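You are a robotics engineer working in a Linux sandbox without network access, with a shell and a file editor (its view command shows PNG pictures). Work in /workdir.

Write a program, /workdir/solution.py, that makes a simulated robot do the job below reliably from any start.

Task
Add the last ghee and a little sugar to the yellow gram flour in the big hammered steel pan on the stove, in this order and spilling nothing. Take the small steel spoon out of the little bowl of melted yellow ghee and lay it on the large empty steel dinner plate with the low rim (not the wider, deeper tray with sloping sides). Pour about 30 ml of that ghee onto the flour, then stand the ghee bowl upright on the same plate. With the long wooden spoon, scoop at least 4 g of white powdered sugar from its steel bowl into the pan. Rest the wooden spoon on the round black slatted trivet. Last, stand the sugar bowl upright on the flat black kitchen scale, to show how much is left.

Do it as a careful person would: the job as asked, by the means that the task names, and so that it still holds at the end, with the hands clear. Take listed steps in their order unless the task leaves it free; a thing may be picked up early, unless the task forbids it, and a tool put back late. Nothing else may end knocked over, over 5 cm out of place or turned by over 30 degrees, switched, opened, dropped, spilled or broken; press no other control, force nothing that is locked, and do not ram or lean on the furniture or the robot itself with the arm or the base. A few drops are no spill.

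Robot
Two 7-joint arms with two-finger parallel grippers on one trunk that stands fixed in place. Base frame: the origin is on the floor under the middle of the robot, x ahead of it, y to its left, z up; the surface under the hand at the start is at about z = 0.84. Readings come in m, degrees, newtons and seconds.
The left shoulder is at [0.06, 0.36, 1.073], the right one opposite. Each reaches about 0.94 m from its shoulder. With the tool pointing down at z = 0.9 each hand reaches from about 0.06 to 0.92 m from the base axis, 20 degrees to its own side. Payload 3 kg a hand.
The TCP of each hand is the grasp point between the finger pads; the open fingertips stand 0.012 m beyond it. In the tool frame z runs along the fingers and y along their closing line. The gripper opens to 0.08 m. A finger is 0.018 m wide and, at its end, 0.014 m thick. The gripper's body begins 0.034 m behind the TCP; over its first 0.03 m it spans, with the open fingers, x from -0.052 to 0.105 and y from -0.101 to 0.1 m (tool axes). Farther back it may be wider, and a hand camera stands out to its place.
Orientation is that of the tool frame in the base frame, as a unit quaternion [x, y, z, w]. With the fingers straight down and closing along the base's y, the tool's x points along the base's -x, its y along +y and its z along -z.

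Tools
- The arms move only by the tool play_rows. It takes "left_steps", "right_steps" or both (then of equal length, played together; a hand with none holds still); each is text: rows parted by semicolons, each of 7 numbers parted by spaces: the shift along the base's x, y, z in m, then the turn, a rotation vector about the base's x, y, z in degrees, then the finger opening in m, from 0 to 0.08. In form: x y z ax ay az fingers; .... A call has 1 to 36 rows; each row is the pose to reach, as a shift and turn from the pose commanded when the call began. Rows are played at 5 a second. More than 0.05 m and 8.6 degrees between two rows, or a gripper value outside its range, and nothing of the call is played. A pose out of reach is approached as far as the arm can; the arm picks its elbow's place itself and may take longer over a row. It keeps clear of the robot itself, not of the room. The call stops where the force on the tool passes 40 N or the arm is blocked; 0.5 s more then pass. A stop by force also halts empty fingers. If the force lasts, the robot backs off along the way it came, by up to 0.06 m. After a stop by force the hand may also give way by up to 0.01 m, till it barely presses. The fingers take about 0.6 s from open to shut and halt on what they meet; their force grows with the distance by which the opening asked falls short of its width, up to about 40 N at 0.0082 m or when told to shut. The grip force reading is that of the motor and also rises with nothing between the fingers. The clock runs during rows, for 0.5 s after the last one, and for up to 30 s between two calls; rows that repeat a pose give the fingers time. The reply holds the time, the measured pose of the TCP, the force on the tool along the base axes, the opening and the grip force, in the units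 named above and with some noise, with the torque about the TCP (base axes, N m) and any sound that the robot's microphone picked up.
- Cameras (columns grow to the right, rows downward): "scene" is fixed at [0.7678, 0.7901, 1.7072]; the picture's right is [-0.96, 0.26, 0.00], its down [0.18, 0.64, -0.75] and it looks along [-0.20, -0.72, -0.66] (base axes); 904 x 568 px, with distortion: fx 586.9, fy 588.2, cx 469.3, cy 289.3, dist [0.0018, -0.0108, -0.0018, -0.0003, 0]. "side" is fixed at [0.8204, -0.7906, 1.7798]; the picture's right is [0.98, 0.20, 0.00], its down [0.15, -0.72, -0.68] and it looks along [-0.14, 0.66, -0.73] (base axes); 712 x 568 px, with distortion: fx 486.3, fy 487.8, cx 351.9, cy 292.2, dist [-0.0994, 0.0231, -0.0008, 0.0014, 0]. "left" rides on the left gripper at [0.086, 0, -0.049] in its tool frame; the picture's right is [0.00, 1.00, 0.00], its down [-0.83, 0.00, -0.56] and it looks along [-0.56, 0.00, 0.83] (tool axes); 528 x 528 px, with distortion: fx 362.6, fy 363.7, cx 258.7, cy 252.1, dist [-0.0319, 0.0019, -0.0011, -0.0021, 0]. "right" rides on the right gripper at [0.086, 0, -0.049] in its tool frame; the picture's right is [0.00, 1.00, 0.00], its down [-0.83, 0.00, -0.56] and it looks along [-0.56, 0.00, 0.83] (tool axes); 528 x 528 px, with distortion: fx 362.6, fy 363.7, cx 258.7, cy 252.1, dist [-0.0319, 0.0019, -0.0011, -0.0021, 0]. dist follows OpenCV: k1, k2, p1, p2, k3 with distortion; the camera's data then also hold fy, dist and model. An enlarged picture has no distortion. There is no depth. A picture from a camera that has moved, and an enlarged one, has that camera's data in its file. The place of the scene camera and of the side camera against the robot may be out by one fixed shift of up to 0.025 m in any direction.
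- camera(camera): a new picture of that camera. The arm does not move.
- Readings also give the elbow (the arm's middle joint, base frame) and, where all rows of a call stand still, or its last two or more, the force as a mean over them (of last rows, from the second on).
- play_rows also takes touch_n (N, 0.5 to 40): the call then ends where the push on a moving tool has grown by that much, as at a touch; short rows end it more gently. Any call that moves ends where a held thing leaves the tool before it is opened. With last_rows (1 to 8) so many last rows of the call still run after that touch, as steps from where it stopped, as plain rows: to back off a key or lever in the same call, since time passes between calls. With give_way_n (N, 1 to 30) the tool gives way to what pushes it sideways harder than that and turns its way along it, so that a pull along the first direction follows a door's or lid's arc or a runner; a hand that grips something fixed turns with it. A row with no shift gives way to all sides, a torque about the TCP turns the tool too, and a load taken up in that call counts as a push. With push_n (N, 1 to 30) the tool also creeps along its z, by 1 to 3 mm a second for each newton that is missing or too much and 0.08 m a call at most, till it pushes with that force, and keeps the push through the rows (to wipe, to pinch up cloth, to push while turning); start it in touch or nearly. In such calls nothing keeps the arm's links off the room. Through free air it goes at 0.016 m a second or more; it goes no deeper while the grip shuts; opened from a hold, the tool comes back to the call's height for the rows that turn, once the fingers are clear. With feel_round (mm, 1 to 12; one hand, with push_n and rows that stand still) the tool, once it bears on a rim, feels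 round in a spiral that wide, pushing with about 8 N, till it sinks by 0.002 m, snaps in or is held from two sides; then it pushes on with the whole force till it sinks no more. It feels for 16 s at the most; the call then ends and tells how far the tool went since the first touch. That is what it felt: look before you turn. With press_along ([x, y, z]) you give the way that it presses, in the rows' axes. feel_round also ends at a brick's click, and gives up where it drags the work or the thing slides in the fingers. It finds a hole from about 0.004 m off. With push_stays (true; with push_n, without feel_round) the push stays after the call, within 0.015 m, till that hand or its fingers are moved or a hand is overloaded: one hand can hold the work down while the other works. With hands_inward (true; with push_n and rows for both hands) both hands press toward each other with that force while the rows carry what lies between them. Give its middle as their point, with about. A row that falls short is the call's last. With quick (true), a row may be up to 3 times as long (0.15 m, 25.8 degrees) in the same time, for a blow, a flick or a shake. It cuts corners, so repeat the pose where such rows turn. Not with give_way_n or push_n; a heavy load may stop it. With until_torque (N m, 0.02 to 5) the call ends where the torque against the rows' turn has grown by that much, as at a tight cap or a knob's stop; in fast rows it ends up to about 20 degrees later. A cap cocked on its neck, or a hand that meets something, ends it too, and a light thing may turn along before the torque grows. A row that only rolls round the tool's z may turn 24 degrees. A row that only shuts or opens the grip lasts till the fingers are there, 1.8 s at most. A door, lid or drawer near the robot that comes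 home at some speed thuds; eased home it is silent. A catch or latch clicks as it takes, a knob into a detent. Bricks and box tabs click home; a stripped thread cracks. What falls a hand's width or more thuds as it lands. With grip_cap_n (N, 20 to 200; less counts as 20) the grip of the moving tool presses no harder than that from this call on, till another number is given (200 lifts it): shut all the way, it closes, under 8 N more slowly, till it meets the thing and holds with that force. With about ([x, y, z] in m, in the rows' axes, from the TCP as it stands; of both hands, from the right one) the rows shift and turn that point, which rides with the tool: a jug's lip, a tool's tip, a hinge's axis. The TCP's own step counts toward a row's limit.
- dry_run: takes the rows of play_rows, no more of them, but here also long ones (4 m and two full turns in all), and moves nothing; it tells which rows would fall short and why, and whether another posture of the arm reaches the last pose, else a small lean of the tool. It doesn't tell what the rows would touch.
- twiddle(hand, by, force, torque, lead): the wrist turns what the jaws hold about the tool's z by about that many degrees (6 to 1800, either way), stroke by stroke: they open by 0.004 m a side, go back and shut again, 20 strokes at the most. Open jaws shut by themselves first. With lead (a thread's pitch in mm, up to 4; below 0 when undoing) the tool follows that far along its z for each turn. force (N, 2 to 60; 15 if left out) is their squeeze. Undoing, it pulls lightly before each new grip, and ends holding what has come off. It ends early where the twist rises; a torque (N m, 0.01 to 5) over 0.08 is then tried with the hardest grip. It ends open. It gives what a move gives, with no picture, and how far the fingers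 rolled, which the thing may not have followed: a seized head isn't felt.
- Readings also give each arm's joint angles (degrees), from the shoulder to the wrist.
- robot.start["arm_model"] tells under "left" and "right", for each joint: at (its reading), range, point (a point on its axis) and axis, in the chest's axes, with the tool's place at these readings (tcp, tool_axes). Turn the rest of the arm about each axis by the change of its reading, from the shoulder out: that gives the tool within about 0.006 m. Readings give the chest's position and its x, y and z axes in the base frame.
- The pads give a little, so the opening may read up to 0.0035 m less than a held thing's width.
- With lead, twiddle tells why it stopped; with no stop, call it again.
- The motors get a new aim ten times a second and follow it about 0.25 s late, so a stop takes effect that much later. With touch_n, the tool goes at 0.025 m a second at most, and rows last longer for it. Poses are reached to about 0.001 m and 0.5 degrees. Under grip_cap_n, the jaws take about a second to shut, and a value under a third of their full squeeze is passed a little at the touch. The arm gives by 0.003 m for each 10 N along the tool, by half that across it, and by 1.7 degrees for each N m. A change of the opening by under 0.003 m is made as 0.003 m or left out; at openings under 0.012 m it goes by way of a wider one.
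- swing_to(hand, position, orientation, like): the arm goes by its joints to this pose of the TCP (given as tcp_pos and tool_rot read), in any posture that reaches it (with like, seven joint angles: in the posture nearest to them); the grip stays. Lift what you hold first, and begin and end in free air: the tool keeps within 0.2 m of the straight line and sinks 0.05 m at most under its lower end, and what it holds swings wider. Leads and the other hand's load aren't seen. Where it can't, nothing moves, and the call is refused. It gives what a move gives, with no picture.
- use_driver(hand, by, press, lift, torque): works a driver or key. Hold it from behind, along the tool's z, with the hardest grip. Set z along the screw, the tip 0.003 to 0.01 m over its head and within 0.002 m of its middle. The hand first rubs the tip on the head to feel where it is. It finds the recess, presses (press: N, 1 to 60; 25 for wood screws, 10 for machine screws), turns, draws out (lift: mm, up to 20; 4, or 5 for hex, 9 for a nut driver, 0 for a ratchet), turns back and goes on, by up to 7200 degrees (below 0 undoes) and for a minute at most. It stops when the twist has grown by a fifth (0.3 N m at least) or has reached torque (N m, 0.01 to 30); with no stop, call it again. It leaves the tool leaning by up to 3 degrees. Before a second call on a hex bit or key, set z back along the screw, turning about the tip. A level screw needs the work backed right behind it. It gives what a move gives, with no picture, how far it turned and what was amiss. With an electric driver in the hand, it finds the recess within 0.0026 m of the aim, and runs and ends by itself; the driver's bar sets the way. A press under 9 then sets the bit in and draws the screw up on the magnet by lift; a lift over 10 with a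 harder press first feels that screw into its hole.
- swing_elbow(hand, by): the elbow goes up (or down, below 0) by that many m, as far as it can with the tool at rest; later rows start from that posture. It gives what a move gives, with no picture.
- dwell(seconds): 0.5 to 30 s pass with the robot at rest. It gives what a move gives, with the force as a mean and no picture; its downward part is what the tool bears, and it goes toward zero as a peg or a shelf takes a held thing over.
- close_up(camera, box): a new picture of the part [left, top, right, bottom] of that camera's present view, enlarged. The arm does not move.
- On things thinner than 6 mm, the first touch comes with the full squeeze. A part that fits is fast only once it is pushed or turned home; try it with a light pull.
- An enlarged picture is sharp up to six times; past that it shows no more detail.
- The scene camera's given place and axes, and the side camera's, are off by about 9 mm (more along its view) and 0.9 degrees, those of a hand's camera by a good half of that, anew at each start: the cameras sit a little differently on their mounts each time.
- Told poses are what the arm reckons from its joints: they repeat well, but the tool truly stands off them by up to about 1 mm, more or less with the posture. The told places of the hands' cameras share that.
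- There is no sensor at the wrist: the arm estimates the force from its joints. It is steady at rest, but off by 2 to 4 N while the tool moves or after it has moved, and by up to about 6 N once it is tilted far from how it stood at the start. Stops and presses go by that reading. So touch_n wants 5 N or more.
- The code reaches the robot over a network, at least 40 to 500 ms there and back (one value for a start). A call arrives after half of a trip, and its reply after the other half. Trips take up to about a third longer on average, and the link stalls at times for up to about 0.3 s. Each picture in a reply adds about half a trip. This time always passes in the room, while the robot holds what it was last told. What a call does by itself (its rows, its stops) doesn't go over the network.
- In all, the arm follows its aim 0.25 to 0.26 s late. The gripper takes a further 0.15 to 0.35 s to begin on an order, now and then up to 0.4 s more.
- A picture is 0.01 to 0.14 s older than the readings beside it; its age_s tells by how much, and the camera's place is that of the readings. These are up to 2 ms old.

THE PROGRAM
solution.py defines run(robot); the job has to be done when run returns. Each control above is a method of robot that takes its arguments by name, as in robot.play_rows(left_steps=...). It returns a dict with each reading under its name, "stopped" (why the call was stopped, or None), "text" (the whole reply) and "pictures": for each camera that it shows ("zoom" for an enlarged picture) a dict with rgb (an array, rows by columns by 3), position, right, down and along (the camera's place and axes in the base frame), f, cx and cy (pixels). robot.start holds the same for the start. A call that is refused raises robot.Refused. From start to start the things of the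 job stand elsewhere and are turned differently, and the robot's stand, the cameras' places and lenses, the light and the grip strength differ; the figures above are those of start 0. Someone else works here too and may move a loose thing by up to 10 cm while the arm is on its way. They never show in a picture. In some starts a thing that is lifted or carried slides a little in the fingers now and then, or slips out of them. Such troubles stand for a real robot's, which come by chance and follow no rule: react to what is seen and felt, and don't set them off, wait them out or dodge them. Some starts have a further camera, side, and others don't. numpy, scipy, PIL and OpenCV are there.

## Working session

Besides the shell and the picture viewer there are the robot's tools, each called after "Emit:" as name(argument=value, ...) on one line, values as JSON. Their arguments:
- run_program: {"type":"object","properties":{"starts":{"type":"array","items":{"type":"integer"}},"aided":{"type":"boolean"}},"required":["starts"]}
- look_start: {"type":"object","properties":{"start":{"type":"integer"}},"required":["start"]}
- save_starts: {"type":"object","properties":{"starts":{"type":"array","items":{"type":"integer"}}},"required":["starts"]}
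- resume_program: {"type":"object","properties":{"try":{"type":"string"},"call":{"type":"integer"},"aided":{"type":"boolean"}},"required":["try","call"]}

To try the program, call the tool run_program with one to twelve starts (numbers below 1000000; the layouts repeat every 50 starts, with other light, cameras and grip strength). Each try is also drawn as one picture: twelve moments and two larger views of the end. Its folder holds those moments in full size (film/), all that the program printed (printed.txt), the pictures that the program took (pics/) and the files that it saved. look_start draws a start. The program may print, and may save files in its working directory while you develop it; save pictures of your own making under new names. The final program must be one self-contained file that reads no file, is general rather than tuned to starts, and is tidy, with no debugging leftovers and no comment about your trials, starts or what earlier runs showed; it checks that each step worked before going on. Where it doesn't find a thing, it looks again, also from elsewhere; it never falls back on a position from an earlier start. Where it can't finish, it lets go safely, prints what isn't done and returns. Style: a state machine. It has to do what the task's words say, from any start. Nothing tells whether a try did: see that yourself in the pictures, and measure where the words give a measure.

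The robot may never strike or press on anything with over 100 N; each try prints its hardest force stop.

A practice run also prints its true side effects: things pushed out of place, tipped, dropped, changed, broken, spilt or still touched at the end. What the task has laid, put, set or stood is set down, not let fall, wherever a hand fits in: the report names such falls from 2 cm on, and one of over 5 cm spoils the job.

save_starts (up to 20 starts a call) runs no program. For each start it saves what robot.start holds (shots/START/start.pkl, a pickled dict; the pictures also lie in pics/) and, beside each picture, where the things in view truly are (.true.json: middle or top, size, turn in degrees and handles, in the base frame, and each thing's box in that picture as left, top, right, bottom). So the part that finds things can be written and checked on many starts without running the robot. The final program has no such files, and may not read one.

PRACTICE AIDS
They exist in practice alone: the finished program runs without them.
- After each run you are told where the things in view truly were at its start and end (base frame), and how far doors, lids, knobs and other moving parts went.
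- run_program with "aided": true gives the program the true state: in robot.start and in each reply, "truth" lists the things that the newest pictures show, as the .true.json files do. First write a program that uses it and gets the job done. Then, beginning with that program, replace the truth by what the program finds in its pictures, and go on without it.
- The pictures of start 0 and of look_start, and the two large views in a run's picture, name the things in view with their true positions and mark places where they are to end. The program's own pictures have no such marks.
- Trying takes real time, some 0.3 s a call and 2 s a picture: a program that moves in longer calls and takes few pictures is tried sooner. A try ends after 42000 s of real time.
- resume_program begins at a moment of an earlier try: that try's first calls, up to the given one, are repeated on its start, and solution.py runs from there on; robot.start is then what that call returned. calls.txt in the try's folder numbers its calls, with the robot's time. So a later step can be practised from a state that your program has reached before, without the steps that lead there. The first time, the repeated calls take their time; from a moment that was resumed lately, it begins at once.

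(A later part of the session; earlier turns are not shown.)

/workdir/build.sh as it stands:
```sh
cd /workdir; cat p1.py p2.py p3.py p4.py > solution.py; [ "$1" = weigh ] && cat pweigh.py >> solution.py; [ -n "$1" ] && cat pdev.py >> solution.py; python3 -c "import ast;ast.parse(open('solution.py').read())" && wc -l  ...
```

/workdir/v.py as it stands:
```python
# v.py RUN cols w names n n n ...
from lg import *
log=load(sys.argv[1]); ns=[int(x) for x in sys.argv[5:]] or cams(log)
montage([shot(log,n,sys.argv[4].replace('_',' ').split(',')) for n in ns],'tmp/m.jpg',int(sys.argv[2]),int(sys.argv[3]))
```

Emit:
run_program(starts=[24,33,17,32,40,14,7,5], aided=true)

```text
start 24: the program ran to its end; ended at 857 s after 513 calls; force stops 0; side effects: none; picture: runs/015_start24/film.png
truly, at the start (base frame, m): steel ghee spoon middle [0.611, -0.071, 0.875], turned -140.0 degrees; steel dinner plate middle [0.43, -0.12, 0.854], turned -90.0 degrees; steel ghee bowl middle [0.638, -0.054, 0.864], turned -90.0 degrees; hammered steel kadhai pan middle [0.95, 0.15, 1.001], turned -90.0 degrees; wooden spoon middle [0.447, 0.092, 0.859], turned -90.0 degrees; steel sugar bowl middle [0.717, 0.228, 0.871], turned 25.0 degrees; trivet middle [0.676, -0.279, 0.849], turned -178.0 degrees; kitchen scale pan top [0.438, 0.39, 0.858], turned -90.0 degrees
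truly, at the end (base frame, m): steel ghee spoon middle [0.484, -0.137, 0.846], turned -104.0 degrees; steel dinner plate middle [0.43, -0.12, 0.854], turned -90.0 degrees; steel ghee bowl middle [0.383, -0.151, 0.868], turned -121.0 degrees; hammered steel kadhai pan middle [0.95, 0.15, 1.001], turned -90.0 degrees; wooden spoon middle [0.652, -0.301, 0.861], turned -110.0 degrees; steel sugar bowl middle [0.441, 0.392, 0.889], turned -79.0 degrees; trivet middle [0.676, -0.279, 0.849], turned -178.0 degrees; kitchen scale pan top [0.438, 0.39, 0.858], turned -90.0 degrees; tall steel besan tin lid middle [0.7, -0.65, 0.965], turned -90.0 degrees; steel raisin bowl middle [0.61, 0.605, 0.86], turned -90.0 degrees; kitchen scale middle [0.42, 0.39, 0.849], turned -90.0 degrees; steel cashew bowl middle [0.62, 0.495, 0.86], turned -90.0 degrees; lighter plunger middle [0.632, -0.606, 0.85], slid to -0.0 (shut 0.0, open 0.014); steel gas lighter middle [0.632, -0.526, 0.849], turned -90.0 degrees; tall steel besan tin middle [0.7, -0.65, 0.905], turned -90.0 degrees; short steel ghee tin lid middle [0.66, -0.8, 0.92], turned -90.0 degrees
truly, parts that move: lighter plunger slides from 0 (shut) to 14 (open) mm: -0 at the start, -0 to -0 on the way, -0 at the end; kitchen scale tare button slides from 0 (shut) to 2 (open) mm: -0 at the start, -0 to -0 on the way, -0 at the end; right gas knob turns from 0 (shut) to 180 (open) degrees: -0 at the start, -0 to -0 on the way, -0 at the end; middle gas knob turns from 0 (shut) to 180 (open) degrees: -0 at the start, -0 to -0 on the way, -0 at the end; left gas knob turns from 0 (shut) to 180 (open) degrees: -0 at the start, -0 to -0 on the way, -0 at the end; top drawer slides from 0 (shut) to 475 (open) mm: 0 at the start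, 0 to 0 on the way, 0 at the end; second drawer slides from 0 (shut) to 475 (open) mm: 0 at the start, 0 to 0 on the way, 0 at the end
[ WARN:0@453.981] global loadsave.cpp:1063 imwrite_ Unsupported depth image for selected encoder is fallbacked to CV_8U.
poured about 25 ml of ghee
sugar covers 7 square cm of the flour
All done.

start 33: the program ran to its end; ended at 978 s after 492 calls; force stops 0; side effects: none; picture: runs/015_start33/film.png
truly, at the start (base frame, m): steel ghee spoon middle [0.561, -0.12, 0.875], turned -140.0 degrees; steel dinner plate middle [0.38, -0.17, 0.854], turned -90.0 degrees; steel ghee bowl middle [0.589, -0.103, 0.864], turned -90.0 degrees; hammered steel kadhai pan middle [0.9, 0.1, 1.001], turned -90.0 degrees; wooden spoon middle [0.397, 0.042, 0.859], turned -90.0 degrees; steel sugar bowl middle [0.674, 0.174, 0.871], turned 22.0 degrees; trivet middle [0.674, -0.323, 0.849], turned 5.0 degrees; kitchen scale pan top [0.388, 0.34, 0.858], turned -90.0 degrees
truly, at the end (base frame, m): steel ghee spoon middle [0.434, -0.187, 0.846], turned -105.0 degrees; steel dinner plate middle [0.38, -0.17, 0.854], turned -90.0 degrees; steel ghee bowl middle [0.342, -0.2, 0.868], turned -82.0 degrees; hammered steel kadhai pan middle [0.9, 0.1, 1.001], turned -90.0 degrees; wooden spoon middle [0.637, -0.317, 0.861], turned 115.0 degrees; steel sugar bowl middle [0.39, 0.343, 0.889], turned -126.0 degrees; trivet middle [0.674, -0.323, 0.849], turned 5.0 degrees; kitchen scale pan top [0.388, 0.34, 0.858], turned -90.0 degrees; tall steel besan tin lid middle [0.65, -0.7, 0.965], turned -90.0 degrees; steel raisin bowl middle [0.56, 0.555, 0.86], turned -90.0 degrees; steel gas lighter middle [0.582,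 -0.575, 0.849], turned -90.0 degrees; lighter plunger middle [0.582, -0.656, 0.85], slid to -0.0 (shut 0.0, open 0.014); steel cashew bowl middle [0.57, 0.445, 0.86], turned -90.0 degrees; tall steel besan tin middle [0.65, -0.7, 0.905], turned -90.0 degrees; kitchen scale middle [0.37, 0.34, 0.849], turned -90.0 degrees; short steel ghee tin lid middle [0.61, -0.85, 0.92], turned -90.0 degrees
truly, parts that move: lighter plunger slides from 0 (shut) to 14 (open) mm: -0 at the start, -0 to -0 on the way, -0 at the end; kitchen scale tare button slides from 0 (shut) to 2 (open) mm: -0 at the start, -0 to -0 on the way, -0 at the end; middle gas knob turns from 0 (shut) to 180 (open) degrees: -0 at the start, -0 to -0 on the way, -0 at the end; right gas knob turns from 0 (shut) to 180 (open) degrees: -0 at the start, -0 to -0 on the way, -0 at the end; left gas knob turns from 0 (shut) to 180 (open) degrees: -0 at the start, -0 to -0 on the way, -0 at the end; top drawer slides from 0 (shut) to 475 (open) mm: 0 at the start, 0 to 0 on the way, 0 at the end; second drawer slides from 0 (shut) to 475 (open) mm: 0 at the start, 0 to 0 on the way, 0 at the end
[ WARN:0@555.190] global loadsave.cpp:1063 imwrite_ Unsupported depth image for selected encoder is fallbacked to CV_8U.
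poured about 26 ml of ghee
sugar covers 11 square cm of the flour
weigh_sugar_bowl: the sugar bowl slid in the fingers
All done.

start 17: the program ran to its end; ended at 1219 s after 677 calls; force stops 6, the hardest at 55 N; side effects: spilled 22 ml or g; something was spilt; picture: runs/015_start17/film.png
truly, at the start (base frame, m): steel ghee spoon middle [0.511, -0.071, 0.875], turned -140.0 degrees; steel dinner plate middle [0.33, -0.12, 0.854], turned -90.0 degrees; steel ghee bowl middle [0.538, -0.054, 0.864], turned -90.0 degrees; hammered steel kadhai pan middle [0.85, 0.15, 1.001], turned -90.0 degrees; wooden spoon middle [0.347, 0.092, 0.859], turned -90.0 degrees; steel sugar bowl middle [0.499, 0.185, 0.871], turned 95.0 degrees; trivet middle [0.614, -0.33, 0.849], turned 111.0 degrees; kitchen scale pan top [0.338, 0.39, 0.858], turned -90.0 degrees
truly, at the end (base frame, m): steel ghee spoon middle [0.385, -0.137, 0.846], turned -105.0 degrees; steel dinner plate middle [0.331, -0.121, 0.854], turned -90.0 degrees; steel ghee bowl middle [0.264, 0.591, 0.024], turned 59.0 degrees; hammered steel kadhai pan middle [0.85, 0.15, 1.001], turned -90.0 degrees; wooden spoon middle [0.451, 0.142, 0.844], turned 180.0 degrees; steel sugar bowl middle [0.554, -0.117, 0.871], turned 66.0 degrees; trivet middle [0.614, -0.33, 0.849], turned 111.0 degrees; kitchen scale pan top [0.338, 0.39, 0.858], turned -90.0 degrees; tall steel besan tin lid middle [0.599, -0.66, 0.965], turned -97.0 degrees; steel raisin bowl middle [0.51, 0.605, 0.86], turned -90.0 degrees; tall steel besan tin middle [0.599, -0.66, 0.905], turned -93.0 degrees; lighter plunger middle [0.532, -0.606, 0.85], slid to -0.0 (shut 0.0, open 0.014); steel cashew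 bowl middle [0.52, 0.495, 0.86], turned -90.0 degrees; steel gas lighter middle [0.532, -0.526, 0.849], turned -90.0 degrees; short steel ghee tin lid middle [0.56, -0.8, 0.92], turned -90.0 degrees; steel almond bowl middle [0.515, 0.385, 0.86], turned -90.0 degrees
truly, parts that move: lighter plunger slides from 0 (shut) to 14 (open) mm: -0 at the start, -0 to -0 on the way, -0 at the end; right gas knob turns from 0 (shut) to 180 (open) degrees: -0 at the start, -0 to -0 on the way, -0 at the end; middle gas knob turns from 0 (shut) to 180 (open) degrees: -0 at the start, -0 to -0 on the way, -0 at the end; left gas knob turns from 0 (shut) to 180 (open) degrees: -0 at the start, -0 to -0 on the way, -0 at the end; kitchen scale tare button slides from 0 (shut) to 2 (open) mm: -0 at the start, -0 to -0 on the way, -0 at the end; top drawer slides from 0 (shut) to 475 (open) mm: 0 at the start, 0 to 0 on the way, 0 at the end; second drawer slides from 0 (shut) to 475 (open) mm: 0 at the start, 0 to 0 on the way, 0 at the end
weigh the left arm was held up: None
weigh the left arm was held up: None
weigh the left arm was held up: None
weigh the left arm was held up: None
poured about 33 ml of ghee
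weigh the left arm was held up: None
weigh the left arm was held up: None
weigh the left arm was held up: None
weigh the left arm was held up: None
weigh the sugar bowl touched something too early
weigh the left arm was held up: None
weigh the left arm was held up: None
weigh the sugar bowl slipped out of the fingers
sugar covers 12 square cm of the flour
rest_wooden_spoon: the right arm was held up: stopped in row 9 (right hand): the force on the tool passed its limit at 52 N (the readings are from after the stop); the commanded pose is now the measured one
rest_wooden_spoon: the right arm was held up: stopped in row 8 (right hand): the force on the tool passed its limit at 51 N (the readings are from after the stop); the commanded pose is now the measured one
rest_wooden_spoon: the right arm was held up: stopped in row 9 (right hand): the force on the tool passed its limit at 55 N (the readings are from after the stop); the commanded pose is now the measured one
rest_wooden_spoon: the right arm was held up: stopped in row 8 (right hand): the force on the tool passed its limit at 49 N (the readings are from after the stop); the commanded pose is now the measured one
rest_wooden_spoon: the right arm was held up: stopped in row 9 (right hand): the force on the tool passed its limit at 48 N (the readings are from after the stop); the commanded pose is now the measured one
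rest_wooden_spoon: the right arm was held up: stopped in row 9 (right hand): the force on the tool passed its limit at 51 N (the readings are from after the stop); the commanded pose is now the measured one
Not done: rest the wooden spoon on the trivet; stand the sugar bowl on the scale

start 32: the program ran to its end; ended at 1287 s after 642 calls; force stops 2, the hardest at 43 N; side effects: spilled 38 ml or g; sugar bowl was dropped, not set down; something was spilt; picture: runs/015_start32/film.png
truly, at the start (base frame, m): steel ghee spoon middle [0.511, -0.171, 0.875], turned -140.0 degrees; steel dinner plate middle [0.33, -0.22, 0.854], turned -90.0 degrees; steel ghee bowl middle [0.538, -0.154, 0.864], turned -90.0 degrees; hammered steel kadhai pan middle [0.85, 0.05, 1.001], turned -90.0 degrees; wooden spoon middle [0.347, -0.008, 0.859], turned -90.0 degrees; steel sugar bowl middle [0.589, 0.073, 0.871], turned -91.0 degrees; trivet middle [0.5, -0.39, 0.849], turned -90.0 degrees; kitchen scale pan top [0.338, 0.29, 0.858], turned -90.0 degrees; small black tempering pan middle [0.755, -0.339, 0.958], turned -142.0 degrees
truly, at the end (base frame, m): steel ghee spoon middle [0.331, -0.186, 0.846], turned -29.0 degrees; steel dinner plate middle [0.331, -0.219, 0.854], turned -89.0 degrees; steel ghee bowl middle [0.347, 0.289, 0.882], turned -178.0 degrees; hammered steel kadhai pan middle [0.85, 0.05, 1.001], turned -90.0 degrees; wooden spoon middle [0.447, 0.041, 0.844], turned -179.0 degrees; steel sugar bowl middle [0.364, 0.618, 0.871], turned 153.0 degrees; trivet middle [0.5, -0.39, 0.849], turned -90.0 degrees; kitchen scale pan top [0.338, 0.29, 0.858], turned -90.0 degrees; tall steel besan tin lid middle [0.6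, -0.75, 0.965], turned -90.0 degrees; steel raisin bowl middle [0.51, 0.505, 0.86], turned -90.0 degrees; steel gas lighter middle [0.532, -0.626, 0.849], turned -90.0 degrees; lighter plunger middle [0.532, -0.706, 0.85], slid to -0.0 (shut 0.0, open 0.014); tall steel besan tin middle [0.6, -0.75, 0.905], turned -90.0 degrees; steel cashew bowl middle [0.52, 0.395, 0.86], turned -90.0 degrees; short steel ghee tin lid middle [0.56, -0.9, 0.92], turned -90.0 degrees
truly, parts that move: lighter plunger slides from 0 (shut) to 14 (open) mm: -0 at the start, -0 to -0 on the way, -0 at the end; middle gas knob turns from 0 (shut) to 180 (open) degrees: -0 at the start, -0 to -0 on the way, -0 at the end; left gas knob turns from 0 (shut) to 180 (open) degrees: -0 at the start, -0 to -0 on the way, -0 at the end; right gas knob turns from 0 (shut) to 180 (open) degrees: -0 at the start, -0 to -0 on the way, -0 at the end; kitchen scale tare button slides from 0 (shut) to 2 (open) mm: -0 at the start, -0 to -0 on the way, -0 at the end; dial turns from 0 (shut) to 355 (open) degrees: 0 at the start, 0 to 0 on the way, 0 at the end; top drawer slides from 0 (shut) to 475 (open) mm: 0 at the start, 0 to 0 on the way, 0 at the end; second drawer slides from 0 (shut) to 475 (open) mm: 0 at the start, 0 to 0 on the way, 0 at the end
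weigh the left arm was held up: None
weigh the left arm was held up: None
weigh the left arm was held up: None
weigh the left arm was held up: None
poured about 35 ml of ghee
weigh the left arm was held up: None
weigh the left arm was held up: None
weigh the left arm was held up: None
weigh the left arm was held up: None
weigh the left arm was held up: stopped in row 2 (left hand): the force on the tool passed its limit at 41 N (the readings are from after the stop); the commanded pose is now the measured one
weigh the left arm was held up: None
weigh the left arm was held up: None
weigh the left arm was held up: None
scoop_sugar: the wooden spoon slipped out of the fingers
fetch_sugar_bowl: nothing bears the sugar bowl
fetch_sugar_bowl: nothing bears the sugar bowl
fetch_sugar_bowl: nothing bears the sugar bowl
fetch_sugar_bowl: nothing bears the sugar bowl
fetch_sugar_bowl: nothing bears the sugar bowl
fetch_sugar_bowl: nothing bears the sugar bowl
finishing: nothing bears the sugar bowl
finishing: nothing bears the sugar bowl
Not done: scoop sugar into the pan; rest the wooden spoon on the trivet; stand the sugar bowl on the scale

start 40: the program ran to its end; ended at 1084 s after 617 calls; force stops 0; side effects: spilled 9 ml or g; sugar bowl was dropped, not set down; something was spilt; picture: runs/015_start40/film.png
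truly, at the start (base frame, m): steel ghee spoon middle [0.511, -0.071, 0.875], turned -140.0 degrees; steel dinner plate middle [0.33, -0.12, 0.854], turned -90.0 degrees; steel ghee bowl middle [0.538, -0.054, 0.864], turned -90.0 degrees; hammered steel kadhai pan middle [0.85, 0.15, 1.001], turned -90.0 degrees; wooden spoon middle [0.347, 0.092, 0.859], turned -90.0 degrees; steel sugar bowl middle [0.588, 0.217, 0.871], turned 55.0 degrees; trivet middle [0.614, -0.274, 0.849], turned 86.0 degrees; kitchen scale pan top [0.338, 0.39, 0.858], turned -90.0 degrees; small black tempering pan middle [0.755, -0.239, 0.958], turned -142.0 degrees; middle gas knob middle [0.677, -0.126, 0.889], turned to -0.0 degrees (shut 0.0, open 180.0); steel almond bowl middle [0.515, 0.385, 0.86], turned -90.0 degrees; right gas knob middle [0.677, -0.238, 0.889], turned to -0.0 degrees (shut 0.0, open 180.0)
truly, at the end (base frame, m): steel ghee spoon middle [0.385, -0.136, 0.846], turned -105.0 degrees; steel dinner plate middle [0.33, -0.12, 0.854], turned -90.0 degrees; steel ghee bowl middle [0.342, 0.394, 0.882], turned 160.0 degrees; hammered steel kadhai pan middle [0.85, 0.15, 1.001], turned -90.0 degrees; wooden spoon middle [0.451, 0.143, 0.844], turned -180.0 degrees; steel sugar bowl middle [0.351, 0.545, 0.871], turned 5.0 degrees; trivet middle [0.614, -0.274, 0.849], turned 86.0 degrees; kitchen scale pan top [0.338, 0.39, 0.858], turned -90.0 degrees; tall steel besan tin lid middle [0.6, -0.65, 0.965], turned -90.0 degrees; steel raisin bowl middle [0.51, 0.605, 0.86], turned -90.0 degrees; tall steel besan tin middle [0.6, -0.65, 0.905], turned -90.0 degrees; lighter plunger middle [0.532, -0.606, 0.85], slid to -0.0 (shut 0.0, open 0.014); steel cashew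 bowl middle [0.52, 0.495, 0.86], turned -90.0 degrees; steel gas lighter middle [0.532, -0.526, 0.849], turned -90.0 degrees; short steel ghee tin lid middle [0.56, -0.8, 0.92], turned -90.0 degrees; steel almond bowl middle [0.515, 0.385, 0.86], turned -90.0 degrees
truly, parts that move: middle gas knob turns from 0 (shut) to 180 (open) degrees: -0 at the start, -0 to -0 on the way, -0 at the end; right gas knob turns from 0 (shut) to 180 (open) degrees: -0 at the start, -0 to -0 on the way, -0 at the end; left gas knob turns from 0 (shut) to 180 (open) degrees: -0 at the start, -0 to -0 on the way, -0 at the end; lighter plunger slides from 0 (shut) to 14 (open) mm: -0 at the start, -0 to -0 on the way, -0 at the end; kitchen scale tare button slides from 0 (shut) to 2 (open) mm: -0 at the start, -0 to -0 on the way, -0 at the end; top drawer slides from 0 (shut) to 475 (open) mm: 0 at the start, 0 to 0 on the way, 0 at the end; second drawer slides from 0 (shut) to 475 (open) mm: 0 at the start, 0 to 0 on the way, 0 at the end
weigh the left arm was held up: None
weigh the left arm was held up: None
weigh the left arm was held up: None
weigh the left arm was held up: None
poured about 29 ml of ghee
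weigh the left arm was held up: None
weigh the left arm was held up: None
weigh the left arm was held up: None
weigh the left arm was held up: None
weigh the sugar bowl touched something too early
weigh the sugar bowl touched something too early
weigh the sugar bowl touched something too early
weigh the sugar bowl touched something too early
fetch_sugar_bowl: nothing bears the sugar bowl
fetch_sugar_bowl: nothing bears the sugar bowl
fetch_sugar_bowl: nothing bears the sugar bowl
fetch_sugar_bowl: nothing bears the sugar bowl
fetch_sugar_bowl: nothing bears the sugar bowl
fetch_sugar_bowl: nothing bears the sugar bowl
finishing: nothing bears the sugar bowl
finishing: nothing bears the sugar bowl
Not done: scoop sugar into the pan; rest the wooden spoon on the trivet; stand the sugar bowl on the scale

start 14: the program ran to its end; ended at 908 s after 515 calls; force stops 0; side effects: spilled 57 ml or g; sugar bowl was dropped, not set down; something was spilt; picture: runs/015_start14/film.png
truly, at the start (base frame, m): steel ghee spoon middle [0.511, -0.071, 0.875], turned -140.0 degrees; steel dinner plate middle [0.33, -0.12, 0.854], turned -90.0 degrees; steel ghee bowl middle [0.538, -0.054, 0.864], turned -90.0 degrees; hammered steel kadhai pan middle [0.85, 0.15, 1.001], turned -90.0 degrees; wooden spoon middle [0.347, 0.092, 0.859], turned -90.0 degrees; steel sugar bowl middle [0.468, 0.186, 0.871], turned 90.0 degrees; trivet middle [0.374, -0.375, 0.849], turned -22.0 degrees; kitchen scale pan top [0.338, 0.39, 0.858], turned -90.0 degrees
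truly, at the end (base frame, m): steel ghee spoon middle [0.384, -0.135, 0.846], turned -105.0 degrees; steel dinner plate middle [0.33, -0.12, 0.854], turned -90.0 degrees; steel ghee bowl middle [0.335, 0.392, 0.882], turned 133.0 degrees; hammered steel kadhai pan middle [0.85, 0.15, 1.001], turned -90.0 degrees; wooden spoon middle [0.51, -0.1, 0.844], turned -90.0 degrees; steel sugar bowl middle [0.352, 0.553, 0.871], turned -158.0 degrees; trivet middle [0.374, -0.375, 0.849], turned -22.0 degrees; kitchen scale pan top [0.338, 0.39, 0.858], turned -90.0 degrees; tall steel besan tin lid middle [0.6, -0.65, 0.965], turned -90.0 degrees; steel raisin bowl middle [0.51, 0.605, 0.86], turned -90.0 degrees; tall steel besan tin middle [0.6, -0.65, 0.905], turned -90.0 degrees; lighter plunger middle [0.532, -0.606, 0.85], slid to -0.0 (shut 0.0, open 0.014); steel cashew bowl middle [0.52, 0.495, 0.86], turned -90.0 degrees; steel gas lighter middle [0.532, -0.526, 0.849], turned -90.0 degrees; short steel ghee tin lid middle [0.56, -0.8, 0.92], turned -90.0 degrees; steel almond bowl middle [0.515, 0.385, 0.86], turned -90.0 degrees
truly, parts that move: lighter plunger slides from 0 (shut) to 14 (open) mm: -0 at the start, -0 to -0 on the way, -0 at the end; right gas knob turns from 0 (shut) to 180 (open) degrees: -0 at the start, -0 to -0 on the way, -0 at the end; middle gas knob turns from 0 (shut) to 180 (open) degrees: -0 at the start, -0 to -0 on the way, -0 at the end; left gas knob turns from 0 (shut) to 180 (open) degrees: -0 at the start, -0 to -0 on the way, -0 at the end; kitchen scale tare button slides from 0 (shut) to 2 (open) mm: -0 at the start, -0 to -0 on the way, -0 at the end; top drawer slides from 0 (shut) to 475 (open) mm: 0 at the start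, 0 to 0 on the way, 0 at the end; second drawer slides from 0 (shut) to 475 (open) mm: 0 at the start, 0 to 0 on the way, 0 at the end
weigh the left arm was held up: None
weigh the left arm was held up: None
weigh the left arm was held up: None
weigh the left arm was held up: None
poured about 32 ml of ghee
weigh the left arm was held up: None
weigh the left arm was held up: None
weigh the left arm was held up: None
weigh the left arm was held up: None
weigh the left arm was held up: None
weigh the left arm was held up: None
weigh the left arm was held up: None
weigh the left arm was held up: None
scoop_sugar: the wooden spoon is not seen in the hand
scoop_sugar: the wooden spoon is not seen in the hand
scoop_sugar: the wooden spoon is not seen in the hand
scoop_sugar: the wooden spoon is not seen in the hand
scoop_sugar: the wooden spoon is not seen in the hand
scoop_sugar: the wooden spoon is not seen in the hand
finishing: nothing bears the sugar bowl
finishing: nothing bears the sugar bowl
Not done: scoop sugar into the pan; rest the wooden spoon on the trivet; stand the sugar bowl on the scale

start 7: the program ran to its end; ended at 884 s after 412 calls; force stops 0; side effects: sugar bowl was dropped, not set down; picture: runs/015_start7/film.png
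truly, at the start (base frame, m): steel ghee spoon middle [0.561, -0.17, 0.875], turned -140.0 degrees; steel dinner plate middle [0.38, -0.22, 0.854], turned -90.0 degrees; steel ghee bowl middle [0.589, -0.153, 0.864], turned -90.0 degrees; hammered steel kadhai pan middle [0.9, 0.05, 1.001], turned -90.0 degrees; wooden spoon middle [0.397, -0.008, 0.859], turned -90.0 degrees; steel sugar bowl middle [0.676, 0.078, 0.871], turned 30.0 degrees; trivet middle [0.55, -0.39, 0.849], turned -90.0 degrees; kitchen scale pan top [0.388, 0.29, 0.858], turned -90.0 degrees
truly, at the end (base frame, m): steel ghee spoon middle [0.435, -0.237, 0.846], turned -105.0 degrees; steel dinner plate middle [0.381, -0.221, 0.854], turned -90.0 degrees; steel ghee bowl middle [0.338, -0.251, 0.868], turned -109.0 degrees; hammered steel kadhai pan middle [0.9, 0.05, 1.001], turned -90.0 degrees; wooden spoon middle [0.501, 0.041, 0.844], turned -180.0 degrees; steel sugar bowl middle [0.373, 0.626, 0.871], turned -96.0 degrees; trivet middle [0.55, -0.39, 0.849], turned -90.0 degrees; kitchen scale pan top [0.388, 0.29, 0.858], turned -90.0 degrees; tall steel besan tin lid middle [0.65, -0.75, 0.965], turned -90.0 degrees; steel raisin bowl middle [0.56, 0.505, 0.86], turned -90.0 degrees; steel gas lighter middle [0.582, -0.625, 0.849], turned -90.0 degrees; lighter plunger middle [0.582, -0.706, 0.85], slid to -0.0 (shut 0.0, open 0.014); steel cashew bowl middle [0.57, 0.395, 0.86], turned -90.0 degrees; tall steel besan tin middle [0.65, -0.75, 0.905], turned -90.0 degrees
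truly, parts that move: lighter plunger slides from 0 (shut) to 14 (open) mm: -0 at the start, -0 to -0 on the way, -0 at the end; kitchen scale tare button slides from 0 (shut) to 2 (open) mm: -0 at the start, -0 to -0 on the way, -0 at the end; middle gas knob turns from 0 (shut) to 180 (open) degrees: -0 at the start, -0 to -0 on the way, -0 at the end; left gas knob turns from 0 (shut) to 180 (open) degrees: -0 at the start, -0 to -0 on the way, -0 at the end; right gas knob turns from 0 (shut) to 180 (open) degrees: -0 at the start, -0 to -0 on the way, -0 at the end; top drawer slides from 0 (shut) to 475 (open) mm: 0 at the start, 0 to 0 on the way, 0 at the end; second drawer slides from 0 (shut) to 475 (open) mm: 0 at the start, 0 to 0 on the way, 0 at the end
[ WARN:0@543.272] global loadsave.cpp:1063 imwrite_ Unsupported depth image for selected encoder is fallbacked to CV_8U.
poured about 28 ml of ghee
weigh the sugar bowl touched something too early
weigh the sugar bowl touched something too early
weigh the sugar bowl touched something too early
weigh the sugar bowl touched something too early
scoop_sugar: the wooden spoon is not seen in the hand
scoop_sugar: the wooden spoon is not seen in the hand
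scoop_sugar: the wooden spoon is not seen in the hand
scoop_sugar: the wooden spoon is not seen in the hand
scoop_sugar: the wooden spoon is not seen in the hand
scoop_sugar: the wooden spoon is not seen in the hand
finishing: nothing bears the sugar bowl
finishing: nothing bears the sugar bowl
Not done: scoop sugar into the pan; rest the wooden spoon on the trivet; stand the sugar bowl on the scale

start 5: the program ran to its end; ended at 1028 s after 613 calls; force stops 0; side effects: sugar bowl was dropped, not set down; picture: runs/015_start5/film.png
truly, at the start (base frame, m): steel ghee spoon middle [0.511, -0.07, 0.875], turned -140.0 degrees; steel dinner plate middle [0.33, -0.12, 0.854], turned -90.0 degrees; steel ghee bowl middle [0.539, -0.053, 0.864], turned -90.0 degrees; hammered steel kadhai pan middle [0.85, 0.15, 1.001], turned -90.0 degrees; wooden spoon middle [0.347, 0.092, 0.859], turned -90.0 degrees; steel sugar bowl middle [0.623, 0.212, 0.871], turned -71.0 degrees; trivet middle [0.325, -0.432, 0.849], turned 163.0 degrees; kitchen scale pan top [0.338, 0.39, 0.858], turned -90.0 degrees
truly, at the end (base frame, m): steel ghee spoon middle [0.385, -0.137, 0.846], turned -104.0 degrees; steel dinner plate middle [0.331, -0.121, 0.854], turned -90.0 degrees; steel ghee bowl middle [0.342, 0.39, 0.882], turned 158.0 degrees; hammered steel kadhai pan middle [0.85, 0.15, 1.001], turned -90.0 degrees; wooden spoon middle [0.493, -0.121, 0.844], turned -90.0 degrees; steel sugar bowl middle [0.349, 0.582, 0.871], turned -149.0 degrees; trivet middle [0.325, -0.432, 0.849], turned 163.0 degrees; kitchen scale pan top [0.338, 0.39, 0.858], turned -90.0 degrees; tall steel besan tin lid middle [0.6, -0.65, 0.965], turned -90.0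 degrees; steel raisin bowl middle [0.51, 0.605, 0.86], turned -90.0 degrees; tall steel besan tin middle [0.6, -0.65, 0.905], turned -90.0 degrees; lighter plunger middle [0.532, -0.606, 0.85], slid to -0.0 (shut 0.0, open 0.014); steel cashew bowl middle [0.52, 0.495, 0.86], turned -90.0 degrees; steel gas lighter middle [0.532, -0.525, 0.849], turned -90.0 degrees; short steel ghee tin lid middle [0.56, -0.8, 0.92], turned -90.0 degrees; steel almond bowl middle [0.515, 0.385, 0.86], turned -90.0 degrees
truly, parts that move: lighter plunger slides from 0 (shut) to 14 (open) mm: -0 at the start, -0 to -0 on the way, -0 at the end; right gas knob turns from 0 (shut) to 180 (open) degrees: -0 at the start, -0 to -0 on the way, -0 at the end; middle gas knob turns from 0 (shut) to 180 (open) degrees: -0 at the start, -0 to -0 on the way, -0 at the end; left gas knob turns from 0 (shut) to 180 (open) degrees: -0 at the start, -0 to -0 on the way, -0 at the end; kitchen scale tare button slides from 0 (shut) to 2 (open) mm: -0 at the start, -0 to -0 on the way, -0 at the end; top drawer slides from 0 (shut) to 475 (open) mm: 0 at the start, 0 to 0 on the way, 0 at the end; second drawer slides from 0 (shut) to 475 (open) mm: 0 at the start, 0 to 0 on the way, 0 at the end
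weigh the left arm was held up: None
weigh the left arm was held up: None
weigh the left arm was held up: None
weigh the left arm was held up: None
poured about 28 ml of ghee
weigh the left arm was held up: None
weigh the ghee bowl slid in the fingers
weigh the left arm was held up: None
weigh the left arm was held up: None
weigh the sugar bowl slipped out of the fingers
weigh the sugar bowl touched something too early
weigh the left arm was held up: None
weigh the left arm was held up: None
fetch_sugar_bowl: nothing bears the sugar bowl
fetch_sugar_bowl: nothing bears the sugar bowl
fetch_sugar_bowl: nothing bears the sugar bowl
fetch_sugar_bowl: nothing bears the sugar bowl
fetch_sugar_bowl: nothing bears the sugar bowl
fetch_sugar_bowl: nothing bears the sugar bowl
finishing: nothing bears the sugar bowl
finishing: nothing bears the sugar bowl
Not done: scoop sugar into the pan; rest the wooden spoon on the trivet; stand the sugar bowl on the scale
```

```bash
cd /workdir
python3 lg.py 015_start7 0 999 d | grep -v "^   D.*still" | cut -c1-200 | sed -n '28,75p'; python3 slip.py 015_start7 | grep sugar | cut -c1-170
```

```text
   D 125 ['ghee bowl', 1.59, 1.36, 0.31]
   D 131 ['ref', 'ghee bowl', 1.294, [-0.3847, -2.1721, 0.5236]]
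   D 136 ['hold', 'ghee bowl', 1.22, [-0.3135, 0.2186, -0.4495], [-1.3393, 0.8519, 0.0]]
   D 143 ['hold', 'ghee bowl', 1.325, [-0.0145, 0.0522, -0.5305], [-1.1997, 0.7184, 0.0]]
   D 143 ['gauge0', 62.528]
   D 159 ['hold', 'ghee bowl', 1.322, [0.3305, -0.0506, -0.3991], [-1.3716, 0.5454, -0.0]]
   D 159 ['gauge1', 62.528, 39.136, 50.894]
   D 166 ['hold', 'ghee bowl', 1.43, [0.1247, -0.1513, -0.1232], [-0.9181, 0.5305, 0.0]]
   D 166 ['plate', 1.28, 0.88]
   D 171 ['hold', 'ghee bowl', 1.504, [0.2236, -0.0526, -0.2711], [-0.9163, 0.7245, -0.0]]
174 play_rows stand_ghee_bowl/place/set_down [('left_steps', 36), ('touch_n', 6)] t=414.0 p=[0.3291, -0.2003, 0.8797] F=[1.0, -0.4, 2.0] gap=0.0045 j=[36, 27, 27, 121, -21, 24, -87] STOP stopped in ro
   D 175 ['down', 'ghee bowl', -0.0]
   D 182 ['ghee bowl', 1.59, 1.42, 0.7, 0.36, 0.34, 0.23]
   D 182 ['plate', 1.11, 0.49]
   D 186 ['ghee bowl', 1.58, 1.34, 0.72, 0.36, 0.35, 0.24]
   D 186 ['g1_before', 34.591]
   D 192 ['ref', 'ghee bowl', 1.132, [-0.6377, -1.2518, -0.2489]]
   D 197 ['hold', 'ghee bowl', 1.332, [-0.002, -0.2617, -0.3732], [-0.6441, 1.1161, 0.0]]
208 play_rows after/weigh/set_down [('left_steps', 36), ('touch_n', 6)] t=487.1 p=[0.42, 0.2526, 0.8929] F=[-0.3, -0.3, 1.3] gap=0.0042 j=[0, -5, 19, 153, -8, 43, 65] STOP stopped in row 29 (left hand
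   D 209 ['down', 'ghee bowl', -0.001]
   D 218 ['ghee bowl', 1.55, 0.9, 0.86, 0.29, 0.29, 0.28]
   D 218 ['g1_scale', 36.864]
   D 224 ['ref', 'ghee bowl', 1.084, [4.4006, -0.8145, -0.3032]]
   D 229 ['hold', 'ghee bowl', 1.478, [-0.4647, -0.1163, -0.4173], [-1.3388, -0.211, 0.0]]
240 play_rows after/weigh/set_down [('left_steps', 36), ('touch_n', 6)] t=560.7 p=[0.3201, -0.2053, 0.8794] F=[-0.4, 0.4, 0.9] gap=0.0029 j=[42, 26, 22, 121, -19, 24, -82] STOP stopped in row 28 (left
   D 241 ['down', 'ghee bowl', 0.001]
   D 248 ['ghee bowl', 1.62, 1.4, 0.66, 0.35, 0.33, 0.25]
   D 252 ['sugar bowl', 1.28, 0.48, 0.24]
   D 258 ['ref', 'sugar bowl', 0.749, [-0.8438, 3.3401, 0.1402]]
   D 265 ['hold', 'sugar bowl', 0.721, [-1.0659, -0.0238, -5.9382], [1.8559, 6.7249, -0.0]]
278 play_rows after/weigh/set_down [('left_steps', 36), ('touch_n', 6)] t=629.5 p=[0.4467, 0.2572, 0.9339] F=[-1.8, -0.3, -1.6] gap=0.0035 j=[19, -10, -6, 151, 6, 44, -111] STOP stopped in row 5 (left
282 play_rows after/weigh/set_down [('left_steps', 36), ('touch_n', 6)] t=634.7 p=[0.4464, 0.2579, 0.9334] F=[-0.6, -0.6, -2.3] gap=0.0035 j=[19, -9, -6, 151, 6, 44, -111] STOP stopped in row 7 (left 
   D 283 ['down', 'sugar bowl', 0.028]
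290 play_rows after/weigh/set_down [('left_steps', 36), ('touch_n', 6)] t=645.6 p=[0.4461, 0.2577, 0.9343] F=[-0.4, 0.3, -0.5] gap=0.0035 j=[19, -10, -6, 152, 7, 43, -112] STOP stopped in row 5 (left 
294 play_rows after/weigh/set_down [('left_steps', 36), ('touch_n', 6)] t=650.7 p=[0.446, 0.2577, 0.934] F=[-1.1, -2.0, -0.7] gap=0.0035 j=[19, -10, -6, 152, 7, 43, -112] STOP stopped in row 7 (left h
   D 295 ['down', 'sugar bowl', 0.029]
302 play_rows after/weigh/set_down [('left_steps', 36), ('touch_n', 6)] t=662.2 p=[0.445, 0.2581, 0.9332] F=[-1.3, -1.9, -2.8] gap=0.0032 j=[19, -10, -6, 152, 6, 43, -111] STOP stopped in row 6 (left 
306 play_rows after/weigh/set_down [('left_steps', 36), ('touch_n', 6)] t=667.1 p=[0.4453, 0.2578, 0.9332] F=[-1.0, 0.0, -0.8] gap=0.0032 j=[19, -10, -6, 152, 7, 43, -111] STOP stopped in row 6 (left 
   D 307 ['down', 'sugar bowl', 0.028]
314 play_rows after/weigh/set_down [('left_steps', 36), ('touch_n', 6)] t=678.3 p=[0.4449, 0.2581, 0.9327] F=[-0.4, -0.7, -3.8] gap=0.0032 j=[19, -10, -6, 152, 7, 43, -112] STOP stopped in row 7 (left
318 play_rows after/weigh/set_down [('left_steps', 36), ('touch_n', 6)] t=683.6 p=[0.4454, 0.2585, 0.9324] F=[0.4, -0.6, -1.8] gap=0.0032 j=[19, -10, -6, 152, 7, 43, -112] STOP stopped in row 7 (left 
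   D 319 ['down', 'sugar bowl', 0.027]
   D 330 ['wooden spoon', 1.66, 1.66, 1.66, 1.65, 0.89, 0.82]
   D 343 ['scoop', 45.549, 0.087]
344 play_rows scoop_sugar/look_at/travel [('left_steps', 30)] t=741.0 p=[0.5444, 0.1842, 1.1839] F=[-1.0, 1.1, 0.1] gap=0.08 j=[-6, -16, 21, 121, 16, 65, -51] TXT heard: thud
   D 346 ['hold', 'sugar bowl', -0.045, [-0.6957, -0.0161, 10.5382], [-0.1036, 3.3874, 0.0]]
   D 351 ['hold', 'sugar bowl', -0.127, [-0.7931, 0.0532, -5.183], [0.2302, 3.3561, 0.0]]
   D 351 ['spoon', 0.369, 0.28]
 259 t=599 stand_ghee_bowl/grasp sugar  z=0.916 intool=[ -2 -65  27] tilt 6 bel 1 err=[-1  3  1] gap=0.0038 
 261 t=601 stand_ghee_bowl/grasp sugar  z=0.922 intool=[  3 -65  28] tilt 13 bel 0 err=[3 3 2] gap=0.0038 
 266 t=607 stand_ghee_bowl/travel sugar  z=1.004 intool=[ 13 -65  27] tilt 33 bel 6 err=[11  5  7] gap=0.0035 
 270 t=616 stand_ghee_bowl/travel sugar  z=1.000 intool=[ 13 -64  28] tilt 30 bel 4 err=[ 8 -8  9] gap=0.0035 
 272 t=622 stand_ghee_bowl/travel sugar  z=1.000 intool=[ 13 -64  29] tilt 27 bel 0 err=[ -4 -10  10] gap=0.0035 
 322 t=694 scoop_sugar/travel sugar  z=1.193 intool=[ 11 -64  28] tilt 23 bel 0 err=[-3 -7  9] gap=0.0032 
 340 t=731 scoop_sugar/grasp wooden z=0.908 intool=[-128   -1   52] tilt 6 bel 6 err=[-1 -1  2] gap=0.0224 
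 344 t=741 scoop_sugar/travel sugar  z=1.184 intool=[528  75 194] tilt 0 bel 8 err=[ 119 -476  293] gap=0.08 
 365 t=778 finish/travel sugar  z=1.000 intool=[ 245 -695  139] tilt 0 bel 1 err=[ 127 -666  112] gap=0.08 
 367 t=781 finish/travel sugar  z=0.957 intool=[ 240 -698   96] tilt 0 bel 1 err=[ 127 -667   70] gap=0.08 
 369 t=784 finish/set_down sugar  z=0.917 intool=[ 236 -700   56] tilt 0 bel 1 err=[ 127 -667   29] gap=0.08 
 371 t=793 finish/set_down sugar  z=0.875 intool=[ 231 -702   14] tilt 0 bel 1 err=[ 128 -667  -13] gap=0.08 
 373 t=798 finish/set_down sugar  z=0.857 intool=[ 229 -703   -4] tilt 0 bel 1 err=[ 127 -667  -31] gap=0.08 
 375 t=800 finish/back_off sugar  z=0.937 intool=[ 238 -699   76] tilt 0 bel 1 err=[ 127 -667   50] gap=0.08 
 377 t=803 finish/travel sugar  z=0.957 intool=[ 240 -698   96] tilt 0 bel 1 err=[ 127 -667   69] gap=0.08 
 379 t=806 finish/set_down sugar  z=0.918 intool=[ 236 -700   57] tilt 0 bel 1 err=[ 127 -667   30] gap=0.08 
 381 t=815 finish/set_down sugar  z=0.875 intool=[ 231 -702   14] tilt 0 bel 1 err=[ 127 -666  -13] gap=0.08 
 383 t=820 finish/set_down sugar  z=0.857 intool=[ 230 -703   -4] tilt 0 bel 1 err=[ 127 -667  -31] gap=0.08 
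 385 t=823 finish/back_off sugar  z=0.937 intool=[ 238 -699   76] tilt 0 bel 1 err=[ 127 -667   49] gap=0.08 
 387 t=825 finish/travel sugar  z=1.000 intool=[ 245 -695  139] tilt 0 bel 1 err=[ 127 -666  113] gap=0.08 
 389 t=832 finish/travel sugar  z=1.096 intool=[ 132 -372  231] tilt 0 bel 1 err=[  70 -329  208] gap=0.08 
 391 t=839 finish/travel sugar  z=1.193 intool=[ 18 -48 325] tilt 0 bel 1 err=[ 14   9 306] gap=0.08 
```

```bash
cd /workdir; python3 lg.py 015_start7 249 268 | cut -c1-190; python3 slip.py 015_start33 | grep sugar | cut -c1-150;  python3 slip.py 015_start5 | grep "sugar  " | head -8 | cut -c1-150; python3 v.py 015_start7 3 528 load,sugar_bowl 250 252 255 258 265 
```

```text
249 play_rows locate/look_at/travel [('left_steps', 15)] t=578.9 p=[0.6712, 0.055, 1.0546] F=[0.2, -0.5, 2.3] gap=0.0794 j=[30, 35, 5, 71, -27, 90, -56]
250 camera weigh/locate/look_at [('camera', 'left')]
251 play_rows locate/look_at/travel [('left_steps', 10)] t=582.6 p=[0.6392, 0.1274, 1.0466] F=[0.7, -0.6, 0.0] gap=0.0794 j=[18, 16, 4, 101, -2, 65, -31]
252 camera weigh/locate/look_at [('camera', 'left')]
   D 252 ['sugar bowl', 1.28, 0.48, 0.24]
253 play_rows weigh/grasp/travel [('left_steps', 14)] t=587.4 p=[0.6616, 0.1501, 1.0] F=[-2.6, -1.9, 1.9] gap=0.0298 j=[20, 18, -2, 106, 6, 54, 24]
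254 play_rows weigh/grasp/travel [('left_steps', 3)] t=589.1 p=[0.662, 0.1497, 0.9416] F=[-1.7, 0.3, 1.9] gap=0.0298 j=[22, 23, -4, 108, 8, 47, 23]
255 camera after/weigh/grasp [('camera', 'left')]
   D 255 ['still', 'sugar bowl', 2.008]
256 play_rows after/weigh/grasp [('left_steps', 17), ('touch_n', 6)] t=594.3 p=[0.6626, 0.146, 0.8911] F=[1.2, -0.1, 0.3] gap=0.0298 j=[22, 28, -4, 109, 9, 42, 22]
257 play_rows after/weigh/grasp [('left_steps', 3)] t=596.3 p=[0.6612, 0.1456, 0.8909] F=[-2.3, 0.7, 0.6] gap=0.0038 j=[22, 27, -4, 109, 9, 42, 22]
258 camera after/weigh/grasp [('camera', 'left')]
   D 258 ['ref', 'sugar bowl', 0.749, [-0.8438, 3.3401, 0.1402]]
259 play_rows after/weigh/grasp [('left_steps', 4)] t=598.9 p=[0.6606, 0.1463, 0.9164] F=[-2.1, -2.0, -6.1] gap=0.0038 j=[23, 25, -4, 108, 8, 46, 23]
261 play_rows after/weigh/grasp [('left_steps', 2)] t=601.0 p=[0.6624, 0.1454, 0.9223] F=[-7.1, 0.5, -5.4] gap=0.0038 j=[22, 24, -4, 109, 9, 44, 23]
263 dwell after/weigh/grasp [('seconds', 0.5)] t=603.3 p=[0.4192, -0.5802, 1.1929] F=[-0.3, -0.2, 1.1] gap=0.08 j=[-6, -27, -20, 126, -9, 80, -23]
265 camera weigh/grasp/make_sure_of_bowl [('camera', 'left')]
   D 265 ['hold', 'sugar bowl', 0.721, [-1.0659, -0.0238, -5.9382], [1.8559, 6.7249, -0.0]]
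266 play_rows set_down/hover/travel [('left_steps', 6)] t=607.3 p=[0.6646, 0.1458, 1.0043] F=[-0.3, -2.2, -5.0] gap=0.0035 j=[22, 18, -4, 106, 8, 53, 24]
268 play_rows set_down/hover/travel [('left_steps', 2)] t=609.5 p=[0.6637, 0.1458, 1.0008] F=[0.2, -0.8, -3.1] gap=0.0035 j=[22, 18, -4, 105, 7, 55, 24]
 265 t=542 stand_ghee_bowl/grasp sugar  z=0.919 intool=[  5 -64  28] tilt 9 bel 0 err=[4 2 1] gap=0.0053 
 270 t=546 stand_ghee_bowl/travel sugar  z=1.000 intool=[  7 -65  26] tilt 14 bel 8 err=[ 3  3 -5] gap=0.0053 
 272 t=552 stand_ghee_bowl/travel sugar  z=1.000 intool=[  7 -64  28] tilt 6 bel 4 err=[ 3 -2 -2] gap=0.0049 
 274 t=558 stand_ghee_bowl/travel sugar  z=1.000 intool=[  7 -65  28] tilt 3 bel 0 err=[ 0 -4 -2] gap=0.0049 
 301 t=613 stand_ghee_bowl/grasp sugar  z=0.939 intool=[ -5 -65  24] tilt 1 bel 0 err=[ 0  3 -2] gap=0.0034 
 308 t=625 stand_ghee_bowl/travel sugar  z=1.000 intool=[ -5 -65  24] tilt 1 bel 0 err=[-4  0 -2] gap=0.0034 
 312 t=629 stand_ghee_bowl/set_down sugar  z=0.921 intool=[ -2 -65  24] tilt 3 bel 0 err=[ 0  0 -2] gap=0.0046 
 314 t=637 stand_ghee_bowl/set_down sugar  z=0.891 intool=[ -6 -65  25] tilt 1 bel 0 err=[-4 -1 -2] gap=0.003 
 334 t=683 scoop_sugar/grasp wooden z=0.907 intool=[-127    0   50] tilt 6 bel 6 err=[0 1 0] gap=0.0224 
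 348 t=709 scoop_sugar/scoop_sugar wooden z=0.925 intool=[-122    0   61] tilt 4 bel 0 err=[ 1  1 11] gap=0.0224 
 353 t=714 tip_sugar/travel wooden z=0.925 intool=[-122    0   61] tilt 4 bel 4 err=[1 0 2] gap=0.0224 
 365 t=738 tip_sugar/tip_sugar wooden z=1.089 intool=[-118    1   71] tilt 90 bel 90 err=[-5 10  1] gap=0.0224 
 369 t=745 tip_sugar/tip_sugar wooden z=1.089 intool=[-116    0   71] tilt 4 bel 0 err=[ 2  1 12] gap=0.0224 
 414 t=829 weigh_sugar_bowl/grasp sugar  z=0.918 intool=[  2 -61  33] tilt 9 bel 1 err=[ 5 -2  7] gap=0.0049 
 419 t=834 weigh_sugar_bowl/travel sugar  z=0.970 intool=[ 14 -65  22] tilt 31 bel 0 err=[ 14   4 -15] gap=0.003 
 443 t=874 weigh_sugar_bowl/grasp sugar  z=0.921 intool=[ -2 -64  25] tilt 1 bel 0 err=[ 2  0 -2] gap=0.003 
 452 t=890 weigh_sugar_bowl/travel sugar  z=1.140 intool=[ -1 -65  23] tilt 1 bel 0 err=[-1 -3 -3] gap=0.003 
 376 t=680 stand_ghee_bowl/grasp sugar  z=0.921 intool=[ -4 -59  55] tilt 0 bel 0 err=[ 2 -4 31] gap=0.0 stopped in row 4 (left hand): the held thing 
 390 t=700 stand_ghee_bowl/grasp sugar  z=0.919 intool=[  1 -60  35] tilt 9 bel 1 err=[ 6 -4  8] gap=0.0054 
 395 t=704 stand_ghee_bowl/travel sugar  z=1.030 intool=[ 12 -64  24] tilt 31 bel 1 err=[16  2 -3] gap=0.0029 
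 397 t=709 stand_ghee_bowl/travel sugar  z=1.030 intool=[ 12 -65  23] tilt 31 bel 0 err=[  6 -15  -4] gap=0.0029 
 401 t=713 stand_ghee_bowl/set_down sugar  z=0.952 intool=[ 12 -67  12] tilt 32 bel 0 err=[  6 -14 -16] gap=0.0054 
 403 t=714 stand_ghee_bowl/set_down sugar  z=0.939 intool=[ 12 -67  -2] tilt 36 bel 0 err=[  5 -15 -29] gap=0.0087 
 407 t=717 stand_ghee_bowl/set_down sugar  z=0.940 intool=[ 10 -67   1] tilt 33 bel 1 err=[  4 -14 -26] gap=0.0075 
 409 t=718 stand_ghee_bowl/set_down sugar  z=0.942 intool=[ 11 -67   4] tilt 31 bel 1 err=[  4 -14 -24] gap=0.0066 
```

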